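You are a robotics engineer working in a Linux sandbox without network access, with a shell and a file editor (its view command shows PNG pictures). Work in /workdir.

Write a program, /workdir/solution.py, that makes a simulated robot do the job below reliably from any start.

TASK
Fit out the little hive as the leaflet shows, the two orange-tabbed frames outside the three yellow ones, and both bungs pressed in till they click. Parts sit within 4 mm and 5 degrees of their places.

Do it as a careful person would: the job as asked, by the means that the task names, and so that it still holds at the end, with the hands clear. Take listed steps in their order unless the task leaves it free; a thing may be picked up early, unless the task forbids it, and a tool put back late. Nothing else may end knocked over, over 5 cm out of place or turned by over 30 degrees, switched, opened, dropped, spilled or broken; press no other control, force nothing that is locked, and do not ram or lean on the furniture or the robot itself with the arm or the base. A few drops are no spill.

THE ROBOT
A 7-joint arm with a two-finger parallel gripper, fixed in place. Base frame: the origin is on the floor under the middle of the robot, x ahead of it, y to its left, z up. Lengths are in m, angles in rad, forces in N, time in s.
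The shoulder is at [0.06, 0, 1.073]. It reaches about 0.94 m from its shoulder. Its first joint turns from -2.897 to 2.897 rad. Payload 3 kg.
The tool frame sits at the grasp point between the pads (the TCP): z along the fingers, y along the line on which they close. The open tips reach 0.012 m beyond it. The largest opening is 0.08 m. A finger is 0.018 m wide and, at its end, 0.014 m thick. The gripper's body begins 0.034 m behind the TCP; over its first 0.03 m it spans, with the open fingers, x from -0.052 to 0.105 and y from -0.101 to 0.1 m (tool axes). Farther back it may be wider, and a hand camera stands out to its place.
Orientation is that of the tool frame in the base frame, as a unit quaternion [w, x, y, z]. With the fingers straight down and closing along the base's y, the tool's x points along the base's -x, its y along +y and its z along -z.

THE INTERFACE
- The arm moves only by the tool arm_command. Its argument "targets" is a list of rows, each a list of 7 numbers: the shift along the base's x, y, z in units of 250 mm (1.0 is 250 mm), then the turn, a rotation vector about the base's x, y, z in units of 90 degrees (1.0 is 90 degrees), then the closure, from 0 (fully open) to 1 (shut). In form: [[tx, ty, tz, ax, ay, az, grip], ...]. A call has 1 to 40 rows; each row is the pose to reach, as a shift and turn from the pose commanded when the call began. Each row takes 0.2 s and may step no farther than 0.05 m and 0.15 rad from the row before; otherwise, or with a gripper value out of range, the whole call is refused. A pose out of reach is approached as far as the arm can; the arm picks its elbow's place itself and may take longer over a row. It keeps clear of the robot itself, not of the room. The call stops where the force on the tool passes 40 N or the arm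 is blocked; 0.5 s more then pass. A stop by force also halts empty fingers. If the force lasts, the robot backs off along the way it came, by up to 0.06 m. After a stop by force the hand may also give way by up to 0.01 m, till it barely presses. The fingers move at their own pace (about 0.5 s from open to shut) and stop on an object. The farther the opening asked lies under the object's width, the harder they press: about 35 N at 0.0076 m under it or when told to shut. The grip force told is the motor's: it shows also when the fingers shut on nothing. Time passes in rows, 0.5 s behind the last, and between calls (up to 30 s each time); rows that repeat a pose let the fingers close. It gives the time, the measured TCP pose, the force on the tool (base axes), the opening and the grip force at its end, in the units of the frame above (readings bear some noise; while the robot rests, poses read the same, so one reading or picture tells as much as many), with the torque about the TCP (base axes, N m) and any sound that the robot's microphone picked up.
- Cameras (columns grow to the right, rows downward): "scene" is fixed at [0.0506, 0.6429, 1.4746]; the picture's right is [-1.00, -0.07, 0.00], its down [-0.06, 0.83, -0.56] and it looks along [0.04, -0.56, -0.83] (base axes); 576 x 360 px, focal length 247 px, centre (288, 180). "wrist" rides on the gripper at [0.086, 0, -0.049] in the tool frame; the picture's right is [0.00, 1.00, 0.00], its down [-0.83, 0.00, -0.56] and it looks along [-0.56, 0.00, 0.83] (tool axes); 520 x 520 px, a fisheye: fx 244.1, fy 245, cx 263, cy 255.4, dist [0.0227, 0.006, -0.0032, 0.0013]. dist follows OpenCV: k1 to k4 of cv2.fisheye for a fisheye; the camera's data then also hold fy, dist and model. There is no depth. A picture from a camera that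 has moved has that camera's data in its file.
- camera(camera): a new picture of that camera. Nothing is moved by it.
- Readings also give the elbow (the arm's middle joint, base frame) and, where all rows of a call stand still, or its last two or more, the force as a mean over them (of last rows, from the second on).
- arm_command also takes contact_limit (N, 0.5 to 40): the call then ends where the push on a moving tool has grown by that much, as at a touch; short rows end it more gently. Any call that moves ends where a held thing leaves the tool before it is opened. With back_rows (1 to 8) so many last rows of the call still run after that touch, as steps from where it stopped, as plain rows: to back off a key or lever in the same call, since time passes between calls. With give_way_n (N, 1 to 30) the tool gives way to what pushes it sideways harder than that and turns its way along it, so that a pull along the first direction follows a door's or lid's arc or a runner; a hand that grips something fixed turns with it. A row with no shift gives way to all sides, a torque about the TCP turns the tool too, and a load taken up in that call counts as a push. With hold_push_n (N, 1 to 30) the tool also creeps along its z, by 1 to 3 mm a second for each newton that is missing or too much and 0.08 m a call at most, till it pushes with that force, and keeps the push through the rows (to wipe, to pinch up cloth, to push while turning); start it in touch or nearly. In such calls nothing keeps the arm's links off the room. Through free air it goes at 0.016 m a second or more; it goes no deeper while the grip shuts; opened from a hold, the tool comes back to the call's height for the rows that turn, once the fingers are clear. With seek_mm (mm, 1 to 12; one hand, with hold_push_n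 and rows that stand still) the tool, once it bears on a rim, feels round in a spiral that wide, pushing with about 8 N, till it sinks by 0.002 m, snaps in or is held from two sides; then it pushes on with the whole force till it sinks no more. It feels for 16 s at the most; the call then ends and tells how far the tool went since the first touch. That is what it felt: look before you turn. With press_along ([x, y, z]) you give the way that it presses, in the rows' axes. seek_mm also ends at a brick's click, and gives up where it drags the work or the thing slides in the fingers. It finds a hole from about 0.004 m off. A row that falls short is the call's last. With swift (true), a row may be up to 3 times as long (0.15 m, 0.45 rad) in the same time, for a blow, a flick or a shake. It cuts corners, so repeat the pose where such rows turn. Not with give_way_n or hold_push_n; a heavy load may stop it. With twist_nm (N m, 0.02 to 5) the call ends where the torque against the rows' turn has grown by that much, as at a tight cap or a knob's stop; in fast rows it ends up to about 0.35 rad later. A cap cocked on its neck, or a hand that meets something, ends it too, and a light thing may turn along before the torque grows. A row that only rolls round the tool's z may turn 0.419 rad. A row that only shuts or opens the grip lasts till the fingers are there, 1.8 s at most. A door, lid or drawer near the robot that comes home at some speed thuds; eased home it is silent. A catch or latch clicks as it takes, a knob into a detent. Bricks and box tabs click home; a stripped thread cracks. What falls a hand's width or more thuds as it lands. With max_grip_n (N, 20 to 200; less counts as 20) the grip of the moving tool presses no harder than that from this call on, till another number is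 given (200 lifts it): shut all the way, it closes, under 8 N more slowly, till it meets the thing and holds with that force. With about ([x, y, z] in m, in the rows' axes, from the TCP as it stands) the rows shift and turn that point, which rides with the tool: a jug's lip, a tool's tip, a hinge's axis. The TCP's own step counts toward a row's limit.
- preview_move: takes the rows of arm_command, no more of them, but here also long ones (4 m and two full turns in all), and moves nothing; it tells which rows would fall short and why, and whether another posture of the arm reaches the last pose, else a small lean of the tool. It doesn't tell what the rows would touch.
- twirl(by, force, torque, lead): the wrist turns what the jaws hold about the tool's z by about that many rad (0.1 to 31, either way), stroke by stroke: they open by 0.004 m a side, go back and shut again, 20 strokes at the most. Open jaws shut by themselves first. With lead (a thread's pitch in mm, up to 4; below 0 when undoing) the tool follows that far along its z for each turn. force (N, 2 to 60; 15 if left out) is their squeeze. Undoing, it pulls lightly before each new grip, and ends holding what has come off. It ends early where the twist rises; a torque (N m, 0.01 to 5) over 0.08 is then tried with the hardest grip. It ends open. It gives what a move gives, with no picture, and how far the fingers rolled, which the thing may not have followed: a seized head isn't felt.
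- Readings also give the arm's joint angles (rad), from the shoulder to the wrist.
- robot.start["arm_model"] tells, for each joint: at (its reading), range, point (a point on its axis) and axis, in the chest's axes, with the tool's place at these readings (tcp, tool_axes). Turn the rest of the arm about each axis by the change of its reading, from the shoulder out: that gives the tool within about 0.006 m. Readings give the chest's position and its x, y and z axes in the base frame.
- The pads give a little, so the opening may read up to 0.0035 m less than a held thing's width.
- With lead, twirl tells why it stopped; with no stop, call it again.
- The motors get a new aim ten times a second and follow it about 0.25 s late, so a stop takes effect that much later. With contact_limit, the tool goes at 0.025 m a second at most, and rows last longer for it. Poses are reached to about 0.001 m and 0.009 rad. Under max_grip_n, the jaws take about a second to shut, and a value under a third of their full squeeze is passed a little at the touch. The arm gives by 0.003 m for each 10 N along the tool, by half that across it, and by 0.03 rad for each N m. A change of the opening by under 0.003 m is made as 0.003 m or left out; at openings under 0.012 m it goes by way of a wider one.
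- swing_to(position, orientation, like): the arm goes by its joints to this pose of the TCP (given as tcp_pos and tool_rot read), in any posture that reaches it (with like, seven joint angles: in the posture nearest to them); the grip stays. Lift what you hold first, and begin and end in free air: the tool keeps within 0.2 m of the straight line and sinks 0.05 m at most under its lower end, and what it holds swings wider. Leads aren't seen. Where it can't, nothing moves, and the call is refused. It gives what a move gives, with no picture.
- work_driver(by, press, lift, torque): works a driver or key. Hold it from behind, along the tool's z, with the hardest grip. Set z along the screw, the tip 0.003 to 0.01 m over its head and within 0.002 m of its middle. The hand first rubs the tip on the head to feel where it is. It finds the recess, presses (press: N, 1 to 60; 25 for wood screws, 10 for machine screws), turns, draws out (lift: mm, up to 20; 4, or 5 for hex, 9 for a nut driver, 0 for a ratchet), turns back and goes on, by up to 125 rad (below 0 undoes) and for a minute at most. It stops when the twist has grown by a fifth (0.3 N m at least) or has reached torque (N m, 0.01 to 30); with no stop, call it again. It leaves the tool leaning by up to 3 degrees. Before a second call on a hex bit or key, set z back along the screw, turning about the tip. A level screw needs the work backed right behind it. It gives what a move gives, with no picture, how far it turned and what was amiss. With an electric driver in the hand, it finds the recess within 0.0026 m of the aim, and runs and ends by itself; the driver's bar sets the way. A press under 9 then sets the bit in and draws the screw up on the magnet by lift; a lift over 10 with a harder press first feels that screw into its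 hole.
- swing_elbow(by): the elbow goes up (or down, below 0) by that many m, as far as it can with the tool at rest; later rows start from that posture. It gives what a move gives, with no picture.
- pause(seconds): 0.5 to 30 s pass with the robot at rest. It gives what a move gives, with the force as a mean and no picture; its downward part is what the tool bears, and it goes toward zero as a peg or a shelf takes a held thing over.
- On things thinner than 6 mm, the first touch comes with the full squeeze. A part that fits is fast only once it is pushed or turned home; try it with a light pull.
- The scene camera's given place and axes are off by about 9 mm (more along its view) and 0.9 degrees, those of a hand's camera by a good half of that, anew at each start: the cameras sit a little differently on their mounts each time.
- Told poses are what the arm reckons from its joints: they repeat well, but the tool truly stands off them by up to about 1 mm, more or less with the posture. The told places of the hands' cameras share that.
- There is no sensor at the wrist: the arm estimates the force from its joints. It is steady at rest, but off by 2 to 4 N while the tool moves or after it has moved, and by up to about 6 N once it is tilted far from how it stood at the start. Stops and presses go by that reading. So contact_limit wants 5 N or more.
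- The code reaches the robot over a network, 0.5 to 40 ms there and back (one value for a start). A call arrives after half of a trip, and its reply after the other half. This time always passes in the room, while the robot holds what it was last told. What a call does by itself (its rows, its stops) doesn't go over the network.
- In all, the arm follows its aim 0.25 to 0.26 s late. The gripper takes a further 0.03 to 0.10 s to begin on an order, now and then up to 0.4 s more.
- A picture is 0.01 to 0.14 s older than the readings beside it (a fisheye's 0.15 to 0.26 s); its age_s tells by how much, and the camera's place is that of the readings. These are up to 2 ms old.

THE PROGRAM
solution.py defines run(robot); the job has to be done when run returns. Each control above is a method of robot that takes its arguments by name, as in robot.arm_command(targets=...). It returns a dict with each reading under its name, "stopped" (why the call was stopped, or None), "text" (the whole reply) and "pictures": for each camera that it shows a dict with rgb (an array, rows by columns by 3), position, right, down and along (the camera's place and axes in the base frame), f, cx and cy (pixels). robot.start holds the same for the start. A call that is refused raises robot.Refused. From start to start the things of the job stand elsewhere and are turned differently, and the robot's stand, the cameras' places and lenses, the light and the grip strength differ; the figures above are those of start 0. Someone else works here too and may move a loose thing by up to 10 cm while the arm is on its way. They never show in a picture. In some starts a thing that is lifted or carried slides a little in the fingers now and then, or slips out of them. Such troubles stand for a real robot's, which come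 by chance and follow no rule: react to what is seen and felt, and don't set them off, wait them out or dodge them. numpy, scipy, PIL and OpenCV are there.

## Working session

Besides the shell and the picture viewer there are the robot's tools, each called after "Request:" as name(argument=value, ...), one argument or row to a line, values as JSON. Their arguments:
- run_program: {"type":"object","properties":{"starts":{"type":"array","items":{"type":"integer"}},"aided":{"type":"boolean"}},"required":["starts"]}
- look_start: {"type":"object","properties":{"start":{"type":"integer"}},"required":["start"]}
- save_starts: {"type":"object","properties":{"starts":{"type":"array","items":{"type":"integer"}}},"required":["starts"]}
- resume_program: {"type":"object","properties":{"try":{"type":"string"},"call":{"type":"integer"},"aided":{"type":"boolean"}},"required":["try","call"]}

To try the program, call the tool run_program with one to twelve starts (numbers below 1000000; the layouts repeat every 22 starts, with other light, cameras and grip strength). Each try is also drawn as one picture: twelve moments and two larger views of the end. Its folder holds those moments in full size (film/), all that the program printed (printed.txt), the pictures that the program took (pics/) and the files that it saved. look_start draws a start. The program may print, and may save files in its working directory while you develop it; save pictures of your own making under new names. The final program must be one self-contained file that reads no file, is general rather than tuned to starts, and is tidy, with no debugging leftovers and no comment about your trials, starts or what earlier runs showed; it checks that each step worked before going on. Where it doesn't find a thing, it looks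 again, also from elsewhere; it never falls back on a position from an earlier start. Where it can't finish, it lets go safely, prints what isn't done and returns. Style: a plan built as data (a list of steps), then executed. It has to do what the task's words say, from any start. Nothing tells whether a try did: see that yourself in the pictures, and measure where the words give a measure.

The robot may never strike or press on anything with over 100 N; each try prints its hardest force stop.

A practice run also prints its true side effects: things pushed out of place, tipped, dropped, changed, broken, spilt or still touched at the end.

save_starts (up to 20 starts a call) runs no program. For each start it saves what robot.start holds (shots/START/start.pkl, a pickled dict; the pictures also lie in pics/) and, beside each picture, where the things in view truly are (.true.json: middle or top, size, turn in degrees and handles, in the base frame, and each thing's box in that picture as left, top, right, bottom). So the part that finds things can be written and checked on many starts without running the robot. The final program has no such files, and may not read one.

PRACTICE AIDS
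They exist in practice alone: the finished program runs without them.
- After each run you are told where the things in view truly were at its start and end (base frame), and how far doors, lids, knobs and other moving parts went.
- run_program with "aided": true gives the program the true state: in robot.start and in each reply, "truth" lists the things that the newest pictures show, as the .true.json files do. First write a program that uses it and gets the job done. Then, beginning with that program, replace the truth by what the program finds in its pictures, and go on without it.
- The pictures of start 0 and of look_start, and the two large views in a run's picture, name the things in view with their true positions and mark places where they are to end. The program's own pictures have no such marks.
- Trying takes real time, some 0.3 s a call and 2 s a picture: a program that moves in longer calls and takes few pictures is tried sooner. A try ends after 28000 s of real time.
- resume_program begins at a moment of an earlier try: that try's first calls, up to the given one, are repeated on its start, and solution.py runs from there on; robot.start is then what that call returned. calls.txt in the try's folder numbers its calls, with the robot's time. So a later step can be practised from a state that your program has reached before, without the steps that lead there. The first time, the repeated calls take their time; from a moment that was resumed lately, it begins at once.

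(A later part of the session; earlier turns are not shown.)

```bash
cd /workdir; cat > dev/lay.py <<'E'
import json,pickle,sys
import numpy as np
for s in list(range(24))+[27,29]:
    d=pickle.load(open(f'shots/{s}/start.pkl','rb'))
    th={}
    for c in ('scene','wrist'):
        for t in json.load(open(f'shots/{s}/pics/000_{c}.true.json'))['things']:
            th[(t['name'],tuple(t['centre']))]=t
    o=f'{s:2d} '
    for nm in ('hive box','queen','green','cork','entrance','crown','hive roof','red'):
        for k in sorted(th):
            t=th[k]
            if t['name'].startswith(nm):
                o+=f"{t['name'].split()[-1][:4]}({t['centre'][0]*1000:.0f},{t['centre'][1]*1000:.0f}"+(f",{t['yaw']:.0f}" if nm!='red' else '')+(f" T{t['tilt']} z{t['centre'][2]}" if t['tilt'] not in (0,90) else '')+") "
    print(o, ''.join(th[k]['name'][0] for k in sorted(th,key=lambda k:k[1][1]) if 'frame' in k[0] or 'grid' in k[0]))
E
python3 dev/lay.py
```

```text
 0 box(759,250,-3) grid(755,2,-90) feed(619,45,-127) floa(569,-111,32) gate(524,234,4) boar(576,543,-103) roof(779,512,-96) bung(542,320) bung(586,234)  wffwqw
 1 box(711,224,-88) grid(705,-48,-90) feed(525,-40,-90) floa(582,-214,106) gate(557,34,-26) boar(516,540,-82) roof(703,519,-87) bung(478,221) bung(675,42)  wffwqw
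 2 box(780,138,30) grid(805,-98,-90) feed(635,-81,153) floa(679,-246,30) gate(573,249,166) boar(599,505,-89) roof(806,483,-102) bung(541,-23) bung(579,-192)  wffwqw
 3 box(751,115,8) grid(755,-98,-90) feed(630,-141,35) floa(535,-270,-157) gate(539,174,-11) boar(555,471,77) roof(746,448,-91) bung(482,64) bung(532,-25)  wffwqw
 4 box(686,118,177) grid(705,-48,-90) feed(553,-52,117) floa(549,-153,121) gate(502,275,12) boar(512,481,-94) roof(713,544,-76) bung(595,285) bung(656,273)  wffwqw
 5 box(673,308,-90) grid(705,52,-90) feed(572,-105,-164) floa(592,117,-144) gate(517,139,-112 T61 z0.749) boar(510,597,83) roof(719,619,-97) bung(448,298) bung(471,25)  wffwqw
 6 box(695,145,-164) grid(705,-48,-90) feed(533,-55,-174) floa(580,-190,-42) gate(441,146,-11) boar(505,589,89) roof(713,496,74) bung(490,394) bung(515,342)  wffwqw
 7 box(731,205,-83) grid(705,2,-90) feed(524,63,-88) floa(537,-67,24) gate(488,150,84 T22 z0.768) boar(548,485,-90) roof(745,504,-98) bung(453,-29) bung(463,304)  wffwqw
 8 box(788,199,-88) grid(755,-48,-90) feed(644,-185,-177) floa(874,-314,21) gate(590,131,-127) boar(536,390,84) roof(720,547,-92) bung(589,24) bung(598,-54)  wffwqw
 9 box(716,305,80) grid(705,52,-90) feed(528,20,-93) floa(561,-92,-165) gate(510,361,-47) boar(503,571,-86) roof(708,617,-78) bung(510,118) bung(565,191)  wffwqw
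10 box(687,232,-127) grid(705,2,-90) feed(513,32,103) floa(569,-70,33) gate(432,153,123) boar(499,544,-89) roof(713,550,-81) bung(501,315) bung(503,383)  wffwqw
11 box(812,218,8) grid(805,52,-90) feed(863,-196,116) floa(609,-144,152) gate(631,57,-140) boar(602,635,-90) roof(777,545,-90) bung(586,256) bung(616,325)  wffwqw
12 box(779,223,94) grid(755,2,-90) feed(609,84,21) floa(586,-56,67) gate(492,143,-2 T61 z0.749) boar(574,568,86) roof(764,510,-96) bung(579,207) bung(580,267)  wffwqw
13 box(683,132,7) grid(705,-48,-90) feed(593,-262,-2) floa(517,-48,-107) gate(452,159,45) boar(568,620,92) roof(715,366,6) bung(465,389) bung(473,269)  wffwqw
14 box(786,211,-96) grid(805,-48,-90) feed(667,14,-66) floa(655,-125,140) gate(550,-26,55) boar(615,510,-90) roof(789,520,-95) bung(574,158) bung(611,226)  wffwqw
15 box(703,192,-177) grid(705,-48,-90) feed(487,-8,-102) floa(591,-73,10) gate(468,-129,59) boar(502,458,-94) roof(704,543,-100) bung(525,169) bung(586,14)  wffwqw
16 box(675,208,-173) grid(705,2,-90) feed(538,-6,45) floa(520,-189,-74) gate(453,386,61) boar(497,562,-90) roof(699,584,-73) bung(481,271) bung(698,394)  wffwqw
17 box(756,174,-90) grid(755,-48,-90) feed(611,-50,-46) floa(540,-251,-81) gate(494,72,125 T61 z0.749) boar(566,468,-94) roof(784,534,-77) bung(556,207) bung(621,258)  wffwqw
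18 box(701,279,-92) grid(705,52,-90) feed(530,21,-153) floa(442,178,2) gate(515,-160,168) boar(511,590,-96) roof(692,643,-89) bung(552,317) bung(555,258)  wffwqw
19 box(636,226,-80) grid(705,2,-90) feed(570,17,83) floa(584,-182,-135) gate(569,-71,135) boar(504,561,-91) roof(699,548,-84) bung(452,244) bung(477,369)  wffwqw
20 box(559,344,86) grid(655,102,-90) feed(512,126,-110) floa(512,18,0) gate(384,82,29) boar(479,706,-84) roof(680,656,-101) bung(463,530) bung(707,336)  wffwqw
21 box(625,302,95) grid(655,52,-90) feed(491,-99,-21) floa(619,-176,126) gate(479,237,-139 T65 z0.751) boar(446,622,-91) roof(640,598,-88) bung(435,338) bung(475,63)  wffwqw
22 box(759,250,-3) grid(755,2,-90) feed(619,45,-127) floa(569,-111,32) gate(524,234,4) boar(576,543,-103) roof(779,512,-96) bung(542,320) bung(586,234)  wffwqw
23 box(711,224,-88) grid(705,-48,-90) feed(525,-40,-90) floa(583,-214,106) gate(557,34,-26) boar(515,540,-82) roof(703,519,-87) bung(478,221) bung(675,42)  wffwqw
27 box(673,307,-90) grid(705,52,-90) feed(572,-105,-164) floa(592,117,-144) gate(517,139,-112 T61 z0.749) boar(510,597,83) roof(719,619,-97) bung(448,298) bung(471,25)  wffwqw
29 box(731,205,-83) grid(705,2,-90) feed(524,63,-88) floa(537,-67,24) gate(488,150,84 T22 z0.768) boar(548,485,-90) roof(745,504,-98) bung(453,-29) bung(463,304)  wffwqw
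```

```bash
cd /workdir; cat > dev/geo.py <<'E'
import json,pickle,numpy as np,cv2
from PIL import Image
def load(p):
    c=json.load(open(p+'.json')); c={k:(np.array(v) if isinstance(v,list) else v) for k,v in c.items()}
    c['rgb']=np.array(Image.open(p+'.png').convert('RGB')); return c
def Rm(c):
    R=np.array([c['right'],c['down'],c['along']]); u,s,vt=np.linalg.svd(R); return u@vt
def proj(c,P):
    P=np.asarray(P,float); q=(P-c['position'])@Rm(c).T
    if c.get('model')=='fisheye':
        r=np.hypot(q[...,0],q[...,1])+1e-12; th=np.arctan2(r,q[...,2]); k=c['dist']; t2=th*th
        d=th*(1+t2*(k[0]+t2*(k[1]+t2*(k[2]+t2*k[3]))))/r
        return np.stack([c['f']*d*q[...,0]+c['cx'],c['fy']*d*q[...,1]+c['cy']],-1)
    return np.stack([c['f']*q[...,0]/q[...,2]+c['cx'],c['f']*q[...,1]/q[...,2]+c['cy']],-1)
def ray(c,uv):
    uv=np.asarray(uv,float); x=(uv[...,0]-c['cx'])/c['f']; y=(uv[...,1]-c['cy'])/c.get('fy',c['f'])
    if c.get('model')=='fisheye':
        rd=np.hypot(x,y)+1e-12; th=rd.copy(); k=c['dist']
        for _ in range(10):
            t2=th*th; th=rd/(1+t2*(k[0]+t2*(k[1]+t2*(k[2]+t2*k[3]))))
        d=np.stack([np.sin(th)*x/rd,np.sin(th)*y/rd,np.cos(th)],-1)
    else:
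        d=np.stack([x,y,np.ones_like(x)],-1); d/=np.linalg.norm(d,axis=-1,keepdims=True)
    return d@Rm(c)
def onz(c,uv,z):
    d=ray(c,uv); return c['position']+d*((z-c['position'][2])/d[...,2])[...,None]
def tri(obs):
    A=np.zeros((3,3));b=np.zeros(3)
    for c,uv in obs:
        d=ray(c,uv);M=np.eye(3)-np.outer(d,d);A+=M;b+=M@c['position']
    return np.linalg.solve(A,b)
def plane(c,o,u,v,w,h,res):
    """picture of the plane through o; u right, v down; w,h size in m"""
    a=(np.arange(int(w/res))+.5)*res-w/2;b=(np.arange(int(h/res))+.5)*res-h/2
    P=np.asarray(o)+a[None,:,None]*np.asarray(u)+b[:,None,None]*np.asarray(v)
    m=proj(c,P).astype(np.float32)
    return cv2.remap(c['rgb'],m[...,0],m[...,1],cv2.INTER_CUBIC)
def pin(c,target,fov_m,n=800,up=(0,0,1)):
    """pinhole view from the camera toward target"""
    d=np.asarray(target)-c['position'];L=np.linalg.norm(d);d/=L
    u=np.cross(d,up);u/=np.linalg.norm(u);v=np.cross(d,u)
    return plane(c,target,u,v,fov_m,fov_m,fov_m/n)
E
python3 -c "
import sys;sys.path.insert(0,'dev')
from geo import *
s=load('shots/4/pics/000_scene');w=load('shots/4/pics/000_wrist')
print(tri([(s,(422,47)),(w,(403,447))]),tri([(s,(471,83)),(w,(243,445))]),tri([(s,(434,130)),(w,(250,320))]), tri([(s,(378,97)),(w,(402,326))]))
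"
```

```text
[1.0149075  0.52556058 1.04801596] [0.99915589 0.16285684 1.02002313] [0.92819113 0.16736429 0.7601492 ] [0.95453276 0.63037577 0.71530822]
```

```bash
cd /workdir; cat > dev/base.py <<'E'
import numpy as np
from scipy.spatial.transform import Rotation as Rot
def q2R(q): return Rot.from_quat([q[1],q[2],q[3],q[0]])
DOWN=Rot.from_matrix(np.diag([-1.,1,-1]))
def down(yaw=0,pitch=0):
    return Rot.from_euler('z',yaw,degrees=True)*Rot.from_euler('y',-pitch,degrees=True)*DOWN
class Arm:
    def __init__(s,robot):
        s.r=robot; s.last=robot.start; s.g=0.0
    @property
    def p(s): return np.array(s.last['tcp_pos'])
    @property
    def R(s): return q2R(s.last['tool_rot'])
    def go(s,p=None,R=None,g=None,step=0.04,astep=0.13,hold=1,**kw):
        if g is not None: s.g=g
        p=s.p if p is None else np.array(p,float); R=s.R if R is None else R
        d=p-s.p; a=(R*s.R.inv()).as_rotvec()
        n=int(max(1,np.ceil(np.linalg.norm(d)/step),np.ceil(np.linalg.norm(a)/astep)))
        rows=[[*(d*i/n/0.25),*(a*i/n/(np.pi/2)),s.g] for i in list(range(1,n+1))+[n]*hold]
        s.last=s.r.arm_command(targets=[[float(x) for x in r] for r in rows],**kw)
        return s.last
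    def camto(s,c,R):
        return s.go(np.array(c)-R.apply([0.086,0,-0.049]),R)
E
cat dev/base.py > solution.py; cat >> solution.py <<'E'
def run(robot):
    a=Arm(robot)
    R=down(0,40)
    r=a.camto((0.72,0.37,0.98),R); print(r['text'], r.keys(), r['pictures'].keys())
    r=robot.camera(camera='wrist'); print(r['text'], r.keys())
    for z,x in ((1.01,0.84),(0.93,0.82),(0.88,0.80)):
        for y in (0.24,0.33,0.42,0.5):
            r=a.camto((x,y,z),down(0,35 if z>0.9 else 25)); print(r['tcp_pos'],r['stopped'])
            robot.camera(camera='wrist')
E
```

```text
(no output)
```

Request:
run_program(
  starts=[4],
  aided=true,
)

```text
start 4: the program ran to its end; ended at 16 s after 26 calls; force stops 0; side effects: none; picture: runs/004_start4/film.png
truly, at the start (base frame, m): hive box middle [0.686, 0.118, 0.805], turned 177.0 degrees; full comb frame middle [0.705, -0.124, 0.797], turned -90.0 degrees; wax sheet frame middle [0.705, -0.01, 0.797], turned -90.0 degrees; wax sheet frame middle [0.705, -0.086, 0.797], turned -90.0 degrees; wax sheet frame middle [0.705, -0.2, 0.797], turned -90.0 degrees; full comb frame middle [0.705, -0.162, 0.797], turned -90.0 degrees; queen excluder grid middle [0.705, -0.048, 0.794], turned -90.0 degrees; green feeder middle [0.553, -0.052, 0.766], turned 117.0 degrees; cork float middle [0.549, -0.153, 0.763], turned 121.0 degrees; entrance gate middle [0.502, 0.275, 0.752], turned 12.0 degrees; crown board middle [0.512, 0.481, 0.754], turned -94.0 degrees; hive roof middle [0.713, 0.544, 0.777], turned -76.0 degrees; red bung middle [0.656, 0.273, 0.751], turned 111.0 degrees; red bung middle [0.595, 0.285, 0.751], turned 163.0 degrees
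truly, at the end (base frame, m): hive box middle [0.686, 0.118, 0.805], turned 177.0 degrees; full comb frame middle [0.705, -0.124, 0.797], turned -90.0 degrees; wax sheet frame middle [0.705, -0.01, 0.797], turned -90.0 degrees; wax sheet frame middle [0.705, -0.086, 0.797], turned -90.0 degrees; wax sheet frame middle [0.705, -0.2, 0.797], turned -90.0 degrees; full comb frame middle [0.705, -0.162, 0.797], turned -90.0 degrees; queen excluder grid middle [0.705, -0.048, 0.794], turned -90.0 degrees; green feeder middle [0.553, -0.052, 0.766], turned 117.0 degrees; cork float middle [0.549, -0.153, 0.763], turned 121.0 degrees; entrance gate middle [0.502, 0.275, 0.752], turned 12.0 degrees; crown board middle [0.512, 0.481, 0.754], turned -94.0 degrees; hive roof middle [0.713, 0.544, 0.777], turned -76.0 degrees; red bung middle [0.595, 0.285, 0.751], turned 163.0 degrees; hive leaflet middle [0.978, 0.372, 0.873], turned -97.0 degrees
time_s: 2.7
tcp_pos: [0.8174, 0.3694, 0.9973]
tool_rot: [0.342, -0.001, 0.94, -0.001]
force: [-1.4, -0.6, 0.8]
wrist_torque: [0.04, -0.14, -0.01]
gripper_width: 0.08
grip_force: 0.3
joint angles: [0.553, 0.784, -0.113, 1.311, -0.525, 0.48, 0.895]
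elbow: [0.304, 0.1399, 1.2388]
joints allow a turn about the tool's z of: [1.745, -4.712]
chest position: [-0.0, -0.0, 1.0728]
chest axes: [[1.0, 0.0, 0.0], [0.0, 1.0, 0.0], [0.0, 0.0, 1.0]] dict_keys(['stopped', 'text', 'time_s', 'tcp_pos', 'tool_rot', 'force', 'wrist_torque', 'gripper_width', 'grip_force', 'joint angles', 'elbow', "joints allow a turn about the tool's z of", 'chest position', 'chest axes', 'truth', 'pictures']) dict_keys([])
taken dict_keys(['stopped', 'text', 'taken', 'truth', 'pictures'])
[0.9297, 0.2483, 1.018] None
[0.9291, 0.2509, 1.0179] None
[0.9279, 0.2532, 1.0182] None
[0.9276, 0.2557, 1.018] None
[0.9182, 0.2399, 0.9387] None
[0.9168, 0.2914, 0.9389] None
[0.9163, 0.2936, 0.9392] None
[0.9159, 0.2942, 0.9393] None
[0.8988, 0.2404, 0.8718] None
[0.8972, 0.2743, 0.8724] None
[0.8961, 0.2783, 0.8718] None
[0.8952, 0.2805, 0.8718] None
```

```bash
cd /workdir; ls runs/004_start4 runs/004_start4/pics; cat runs/004_start4/calls.txt | head; python3 -c "
import sys,glob;sys.path.insert(0,'dev')
from geo import *
fs=sorted(glob.glob('runs/004_start4/pics/*wrist.png'))
im=Image.new('RGB',(520*4,520*2))
for i,f in enumerate([fs[k] for k in (1,2,5,6,9,10,13)]): im.paste(Image.open(f).rotate(180),((i%4)*520,(i//4)*520))
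im.save('dev/m.png')
"
```

```text
runs/004_start4:
calls.txt
film
film.png
pics
printed.txt
solution.py

runs/004_start4/pics:
000_scene.json
000_scene.png
000_wrist.json
000_wrist.png
002_wrist.json
002_wrist.png
004_wrist.json
004_wrist.png
007_wrist.json
007_wrist.png
009_wrist.json
009_wrist.png
011_wrist.json
011_wrist.png
013_wrist.json
013_wrist.png
015_wrist.json
015_wrist.png
017_wrist.json
017_wrist.png
020_wrist.json
020_wrist.png
022_wrist.json
022_wrist.png
024_wrist.json
024_wrist.png
026_wrist.json
026_wrist.png
028_wrist.json
028_wrist.png
1 2.7 s arm_command
2 2.7 s camera
3 4.6 s arm_command
4 4.6 s camera
5 5.3 s arm_command
6 5.3 s camera
7 6.1 s arm_command
8 6.1 s camera
9 6.8 s arm_command
10 6.8 s camera
```

View /workdir/dev/m.png

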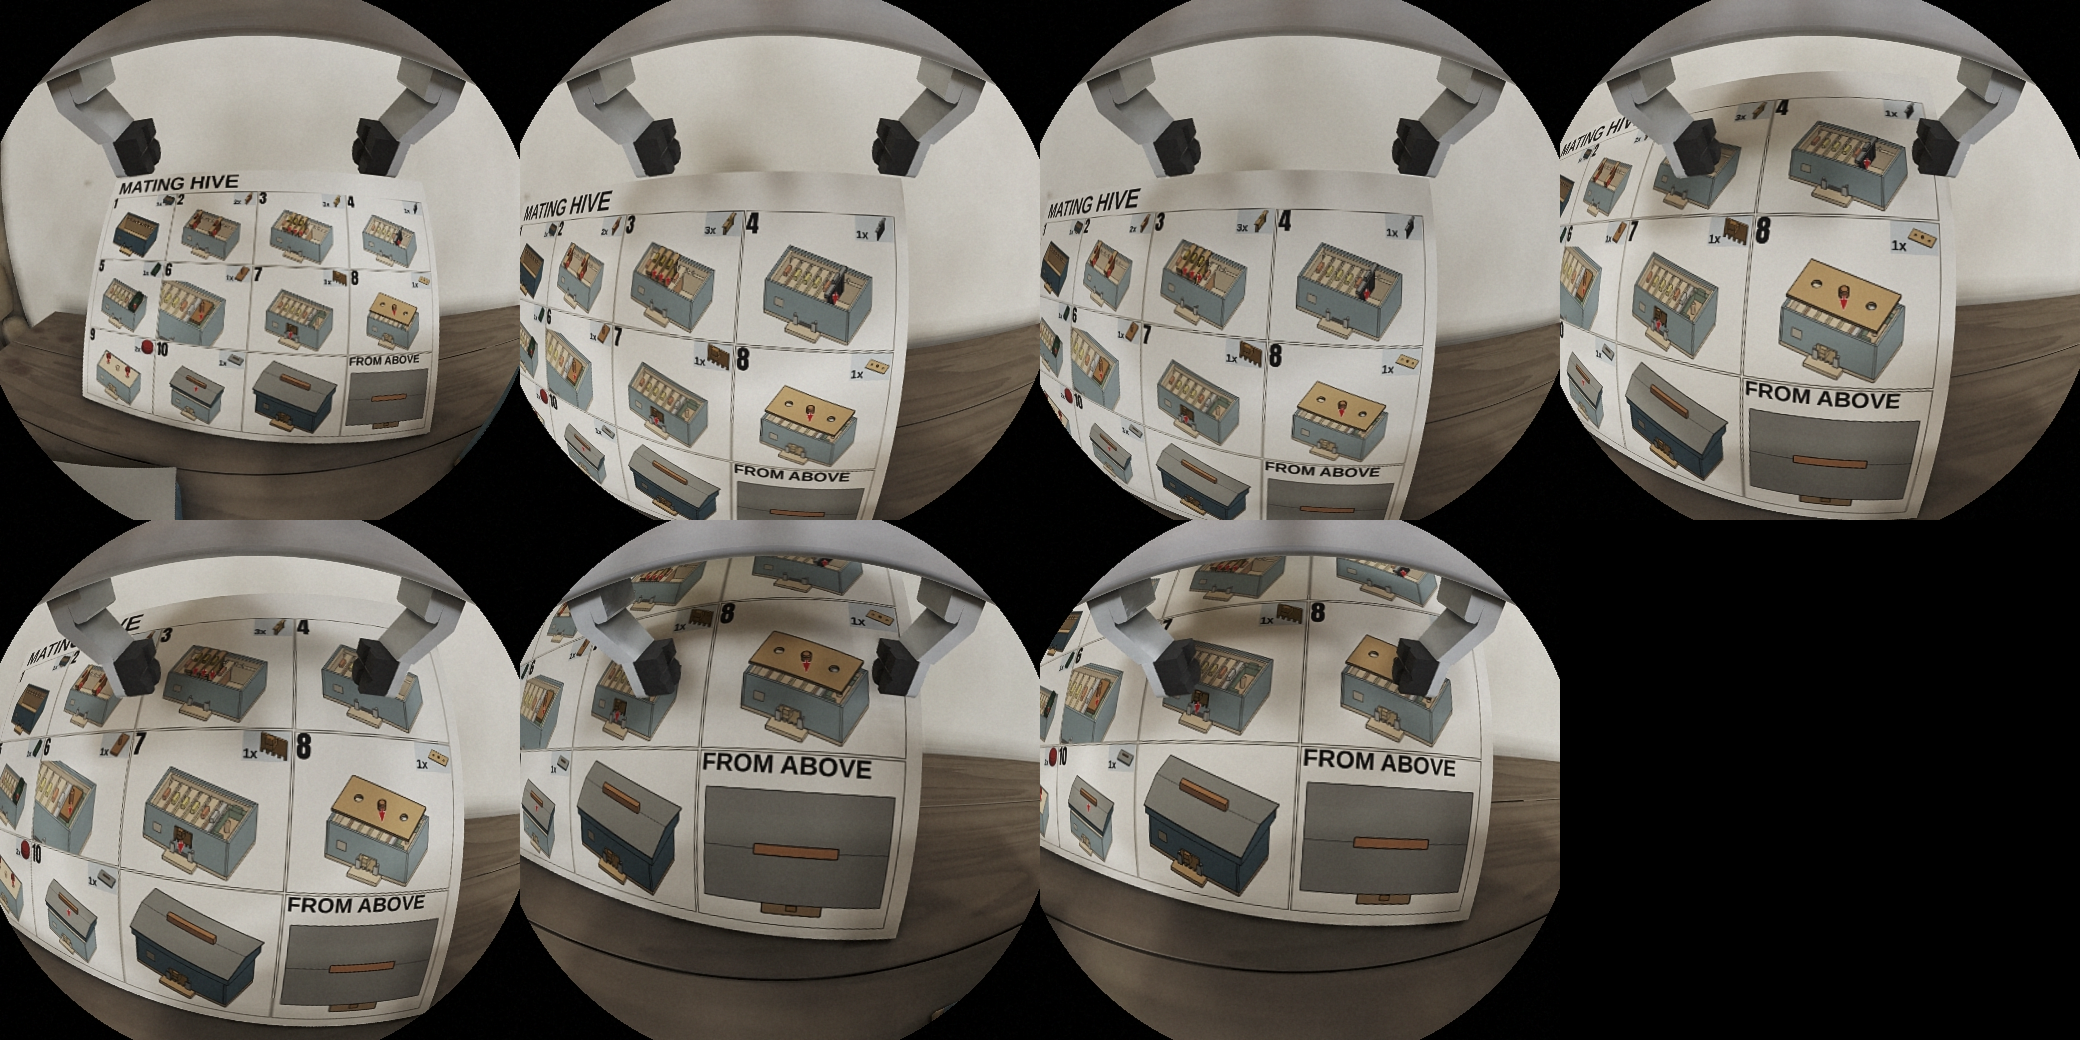

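View /workdir/runs/004_start4/film.png

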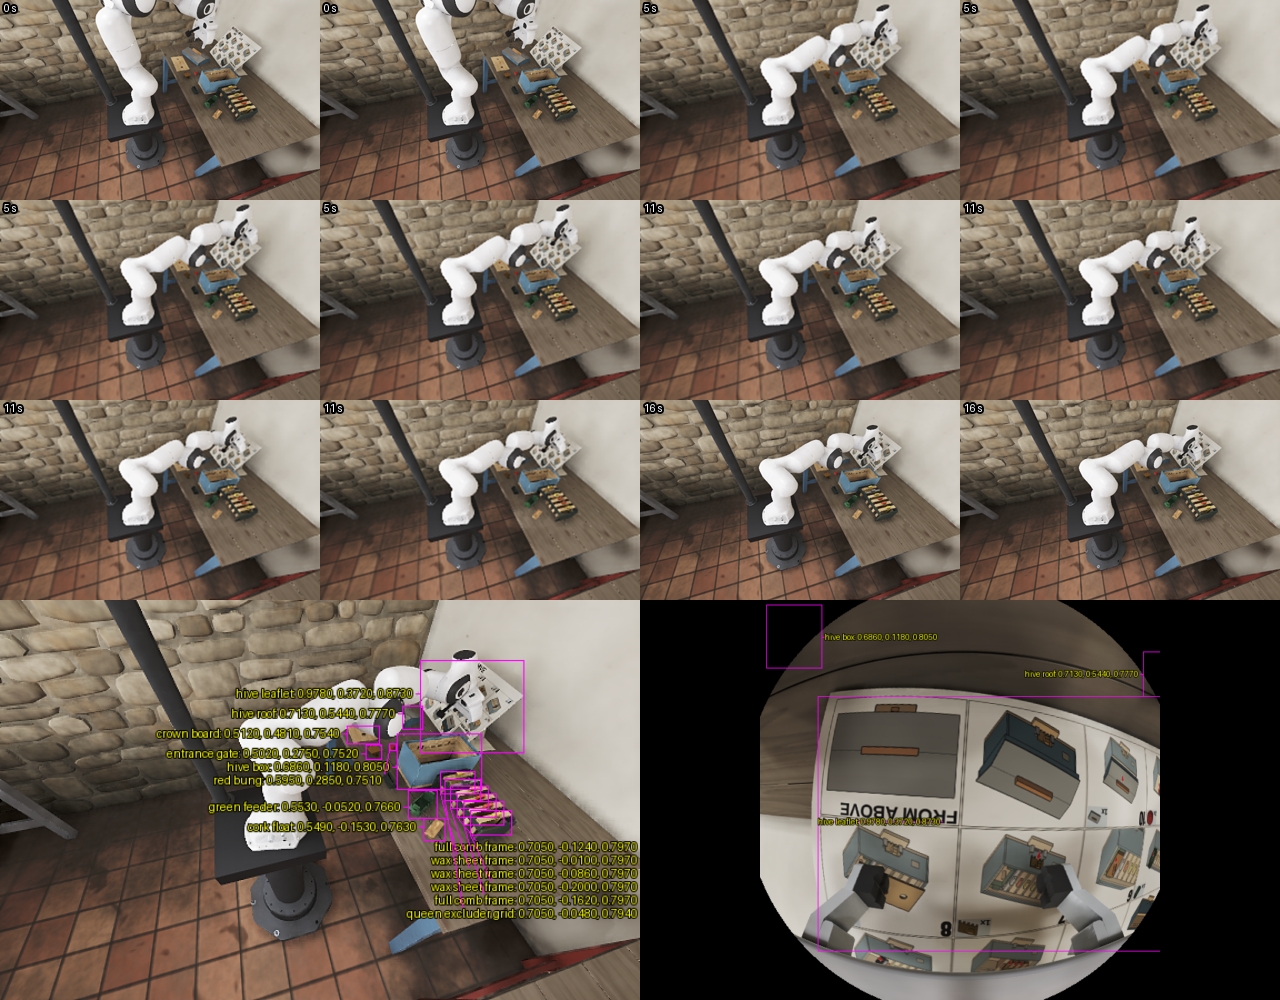

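```bash
cd /workdir; cat dev/base.py > solution.py; cat >> solution.py <<'E'
def run(robot):
    a=Arm(robot)
    def shot(c,R,tag):
        r=a.camto(c,R); print(tag,r['tcp_pos'],r['stopped'],r['joint angles']); robot.camera(camera='wrist')
    shot((0.72,0.37,0.98),down(20,40),'l')
    for z in (0.97,0.92):
        for y in (0.33,0.40,0.45):
            shot((0.80 if y<0.42 else 0.77,y,z),down(25,48),'l')
    shot((0.76,0.44,0.89),down(25,38),'l')
    a.go((0.6,0.3,1.05),down(0,0))
    # hive
    shot((0.686,0.118,1.05),down(0,-34),'hive top')
    shot((0.63,0.118,0.97),down(0,-25),'hive')
    shot((0.686,0.118,0.96),down(90,-25),'hive')
    shot((0.686,0.118,0.96),down(0,-25),'hive')
    shot((0.686,0.14,0.96),down(-90,-20),'hive')
    shot((0.686,0.28,0.95),down(-90,0),'hive')
    shot((0.686,0.36,0.87),down(-90,10),'hive front')
    shot((0.65,0.36,0.99),down(-90,0),'hive front')
    a.go((0.6,0.2,1.05),down(0,0))
E
```

```text
(no output)
```

Request:
run_program(
  starts=[4],
)

```text
start 4: the program ran to its end; ended at 35 s after 34 calls; force stops 0; side effects: none; picture: runs/005_start4/film.png
truly, at the start (base frame, m): hive box middle [0.686, 0.118, 0.805], turned 177.0 degrees; full comb frame middle [0.705, -0.124, 0.797], turned -90.0 degrees; wax sheet frame middle [0.705, -0.01, 0.797], turned -90.0 degrees; wax sheet frame middle [0.705, -0.086, 0.797], turned -90.0 degrees; wax sheet frame middle [0.705, -0.2, 0.797], turned -90.0 degrees; full comb frame middle [0.705, -0.162, 0.797], turned -90.0 degrees; queen excluder grid middle [0.705, -0.048, 0.794], turned -90.0 degrees; green feeder middle [0.553, -0.052, 0.766], turned 117.0 degrees; cork float middle [0.549, -0.153, 0.763], turned 121.0 degrees; entrance gate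 middle [0.502, 0.275, 0.752], turned 12.0 degrees; crown board middle [0.512, 0.481, 0.754], turned -94.0 degrees; hive roof middle [0.713, 0.544, 0.777], turned -76.0 degrees; red bung middle [0.656, 0.273, 0.751], turned 111.0 degrees; red bung middle [0.595, 0.285, 0.751], turned 163.0 degrees
truly, at the end (base frame, m): hive box middle [0.711, 0.13, 0.805], turned 172.0 degrees; full comb frame middle [0.705, -0.124, 0.797], turned -90.0 degrees; wax sheet frame middle [0.705, -0.01, 0.797], turned -90.0 degrees; wax sheet frame middle [0.705, -0.086, 0.797], turned -90.0 degrees; wax sheet frame middle [0.705, -0.2, 0.797], turned -90.0 degrees; full comb frame middle [0.705, -0.162, 0.797], turned -90.0 degrees; queen excluder grid middle [0.705, -0.048, 0.794], turned -90.0 degrees; green feeder middle [0.553, -0.052, 0.766], turned 117.0 degrees; cork float middle [0.549, -0.153, 0.763], turned 121.0 degrees; entrance gate middle [0.502, 0.275, 0.752], turned 12.0 degrees; crown board middle [0.512, 0.481, 0.754], turned -94.0 degrees; hive roof middle [0.713, 0.544, 0.777], turned -76.0 degrees; red bung middle [0.656, 0.273, 0.751], turned 111.0 degrees; red bung middle [0.595, 0.285, 0.751], turned 163.0 degrees
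l [0.8117, 0.4032, 0.9982] None [0.475, 0.799, 0.017, 1.321, -0.293, 0.344, 0.372]
l [0.885, 0.3699, 1.0003] None [0.321, 1.016, 0.154, 1.021, -0.251, 0.278, 0.127]
l [0.8846, 0.4341, 1.0012] None [0.449, 1.302, 0.124, 0.49, -0.225, 0.52, 0.134]
l [0.8536, 0.4877, 1.0011] None [0.552, 1.314, 0.019, 0.463, -0.195, 0.536, 0.232]
l [0.8869, 0.3717, 0.9517] None [0.318, 1.112, 0.162, 0.976, -0.279, 0.229, 0.131]
l [0.8845, 0.4304, 0.9507] None [0.445, 1.379, 0.122, 0.478, -0.239, 0.452, 0.15]
l [0.8631, 0.4687, 0.9508] None [0.517, 1.408, 0.051, 0.419, -0.216, 0.483, 0.218]
l [0.8595, 0.4703, 0.9441] None [0.536, 1.37, -0.007, 0.49, -0.14, 0.478, 0.202]
hive top [0.7239, 0.1261, 0.9654] None [0.195, 1.143, -0.131, 0.497, 0.201, 2.065, 0.148]
hive [0.6864, 0.1183, 0.8898] None [0.314, 0.764, -0.204, 1.37, 0.199, 1.468, 0.072]
hive [0.6865, 0.1756, 0.8788] None [0.424, 0.632, -0.068, 1.662, -0.419, 1.056, -0.956]
hive [0.7436, 0.1184, 0.8797] None [0.232, 1.021, -0.15, 0.93, 0.176, 1.63, 0.098]
hive [0.6856, 0.0748, 0.8839] None [0.351, 0.517, -0.328, 1.888, 0.696, 0.867, 1.145]
hive [0.6852, 0.1943, 0.9006] None [0.7, 0.569, -0.447, 1.785, 0.311, 0.86, 1.679]
hive front [0.6863, 0.2667, 0.8371] None [0.841, 0.805, -0.49, 1.593, 0.237, 0.902, 1.89]
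hive front [0.6504, 0.2747, 0.9412] None [0.859, 0.496, -0.478, 1.787, 0.281, 0.923, 1.829]
```

```bash
cd /workdir; cat > dev/mont.py <<'E'
import sys,glob
from PIL import Image,ImageDraw
run=sys.argv[1]; fs=sorted(glob.glob(f'runs/{run}*/pics/*wrist.png'))
idx=eval(sys.argv[2]) if len(sys.argv)>2 else range(len(fs))
idx=[i for i in idx if i<len(fs)]
cols=int(sys.argv[3]) if len(sys.argv)>3 else 4
im=Image.new('RGB',(520*cols,520*((len(idx)+cols-1)//cols)))
for i,k in enumerate(idx):
    t=Image.open(fs[k]).convert('RGB').rotate(180); ImageDraw.Draw(t).text((3,3),f'{k}:'+fs[k].split('/')[-1][:3],fill=(255,255,0))
    im.paste(t,((i%cols)*520,(i//cols)*520))
im.save('dev/m.png'); print(len(fs))
E
python3 dev/mont.py 005 'range(1,17)'
```

```text
17
```

View /workdir/dev/m.png

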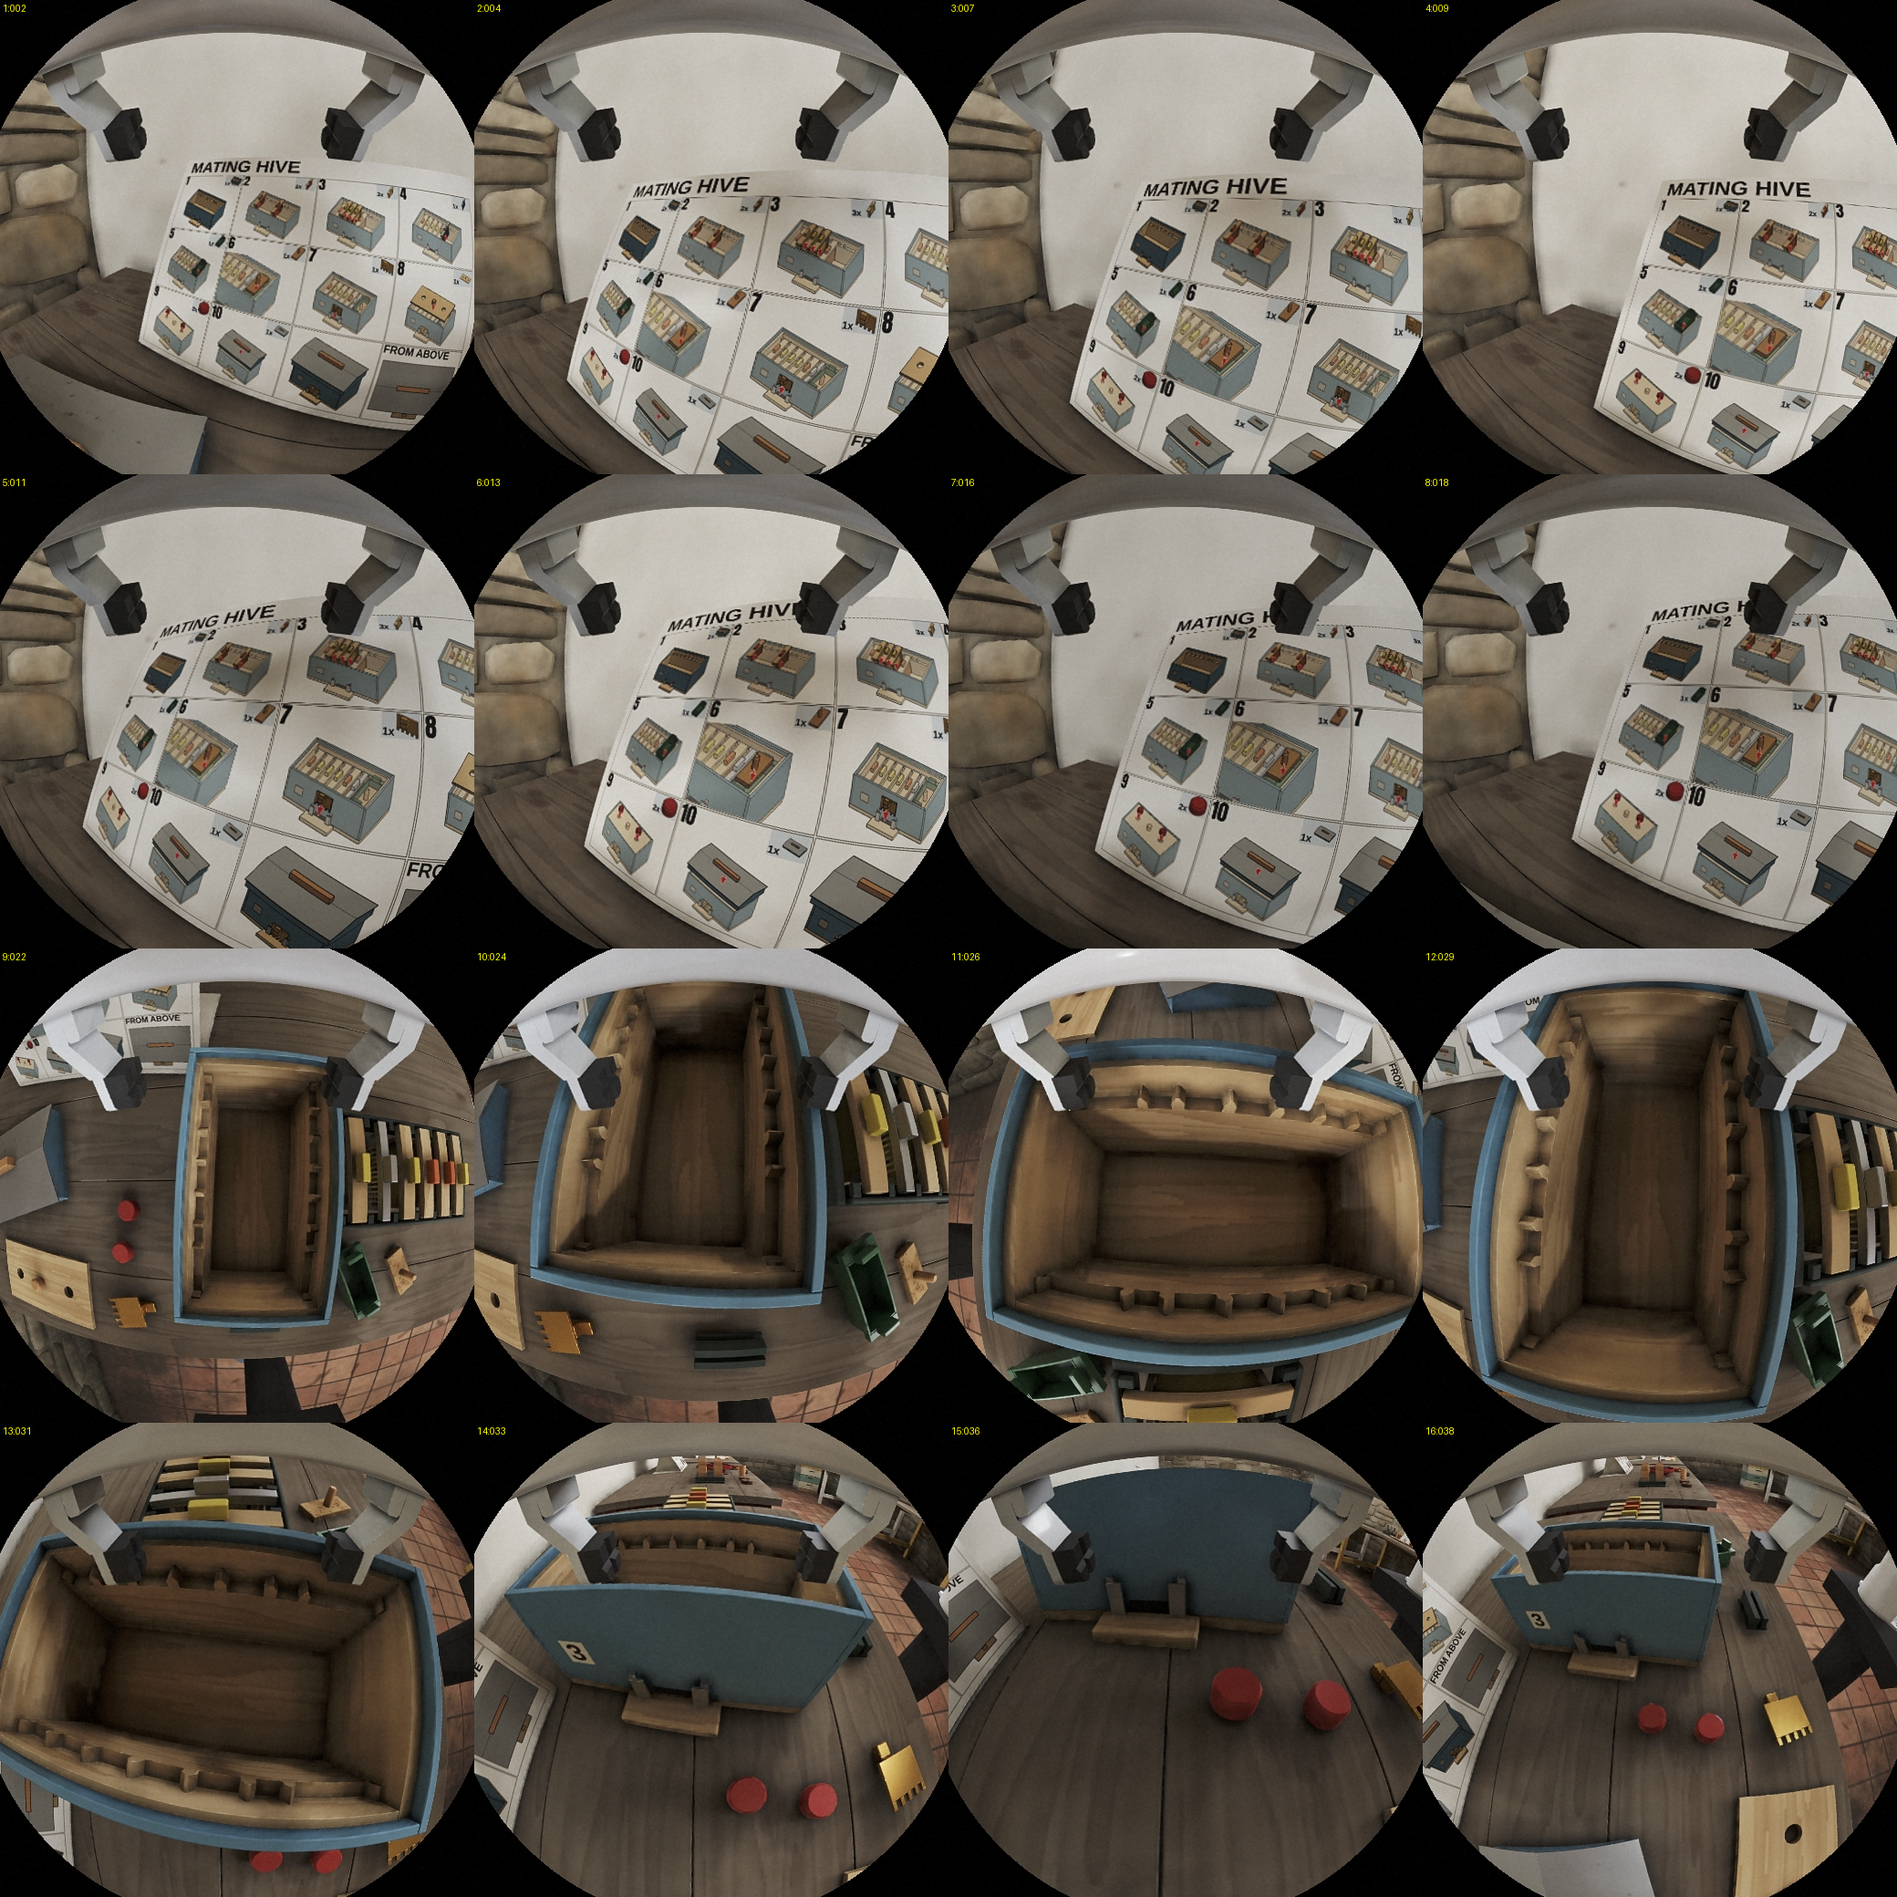

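```bash
cd /workdir; python3 -c "
import sys,glob;sys.path.insert(0,'dev')
from geo import *
a=np.radians(-97);u=np.array([np.cos(a),np.sin(a),0]);back=np.array([-np.sin(a),np.cos(a),0])
t=np.radians(20);v=-(back*np.sin(t)+np.array([0,0,np.cos(t)]))
o=np.array([0.972,0.372,0.878])
f4=sorted(glob.glob('runs/004*/pics/*wrist.png'));f5=sorted(glob.glob('runs/005*/pics/*wrist.png'))
A=plane(load(f5[3][:-4]),o-u*0.1-v*0.0,u,v,0.22,0.29,0.00022)
B=plane(load(f4[9][:-4]),o+u*0.1,u,v,0.22,0.29,0.00022)
Image.fromarray(np.hstack([A,B])).save('dev/m.png')
"
```

```text
(no output)
```

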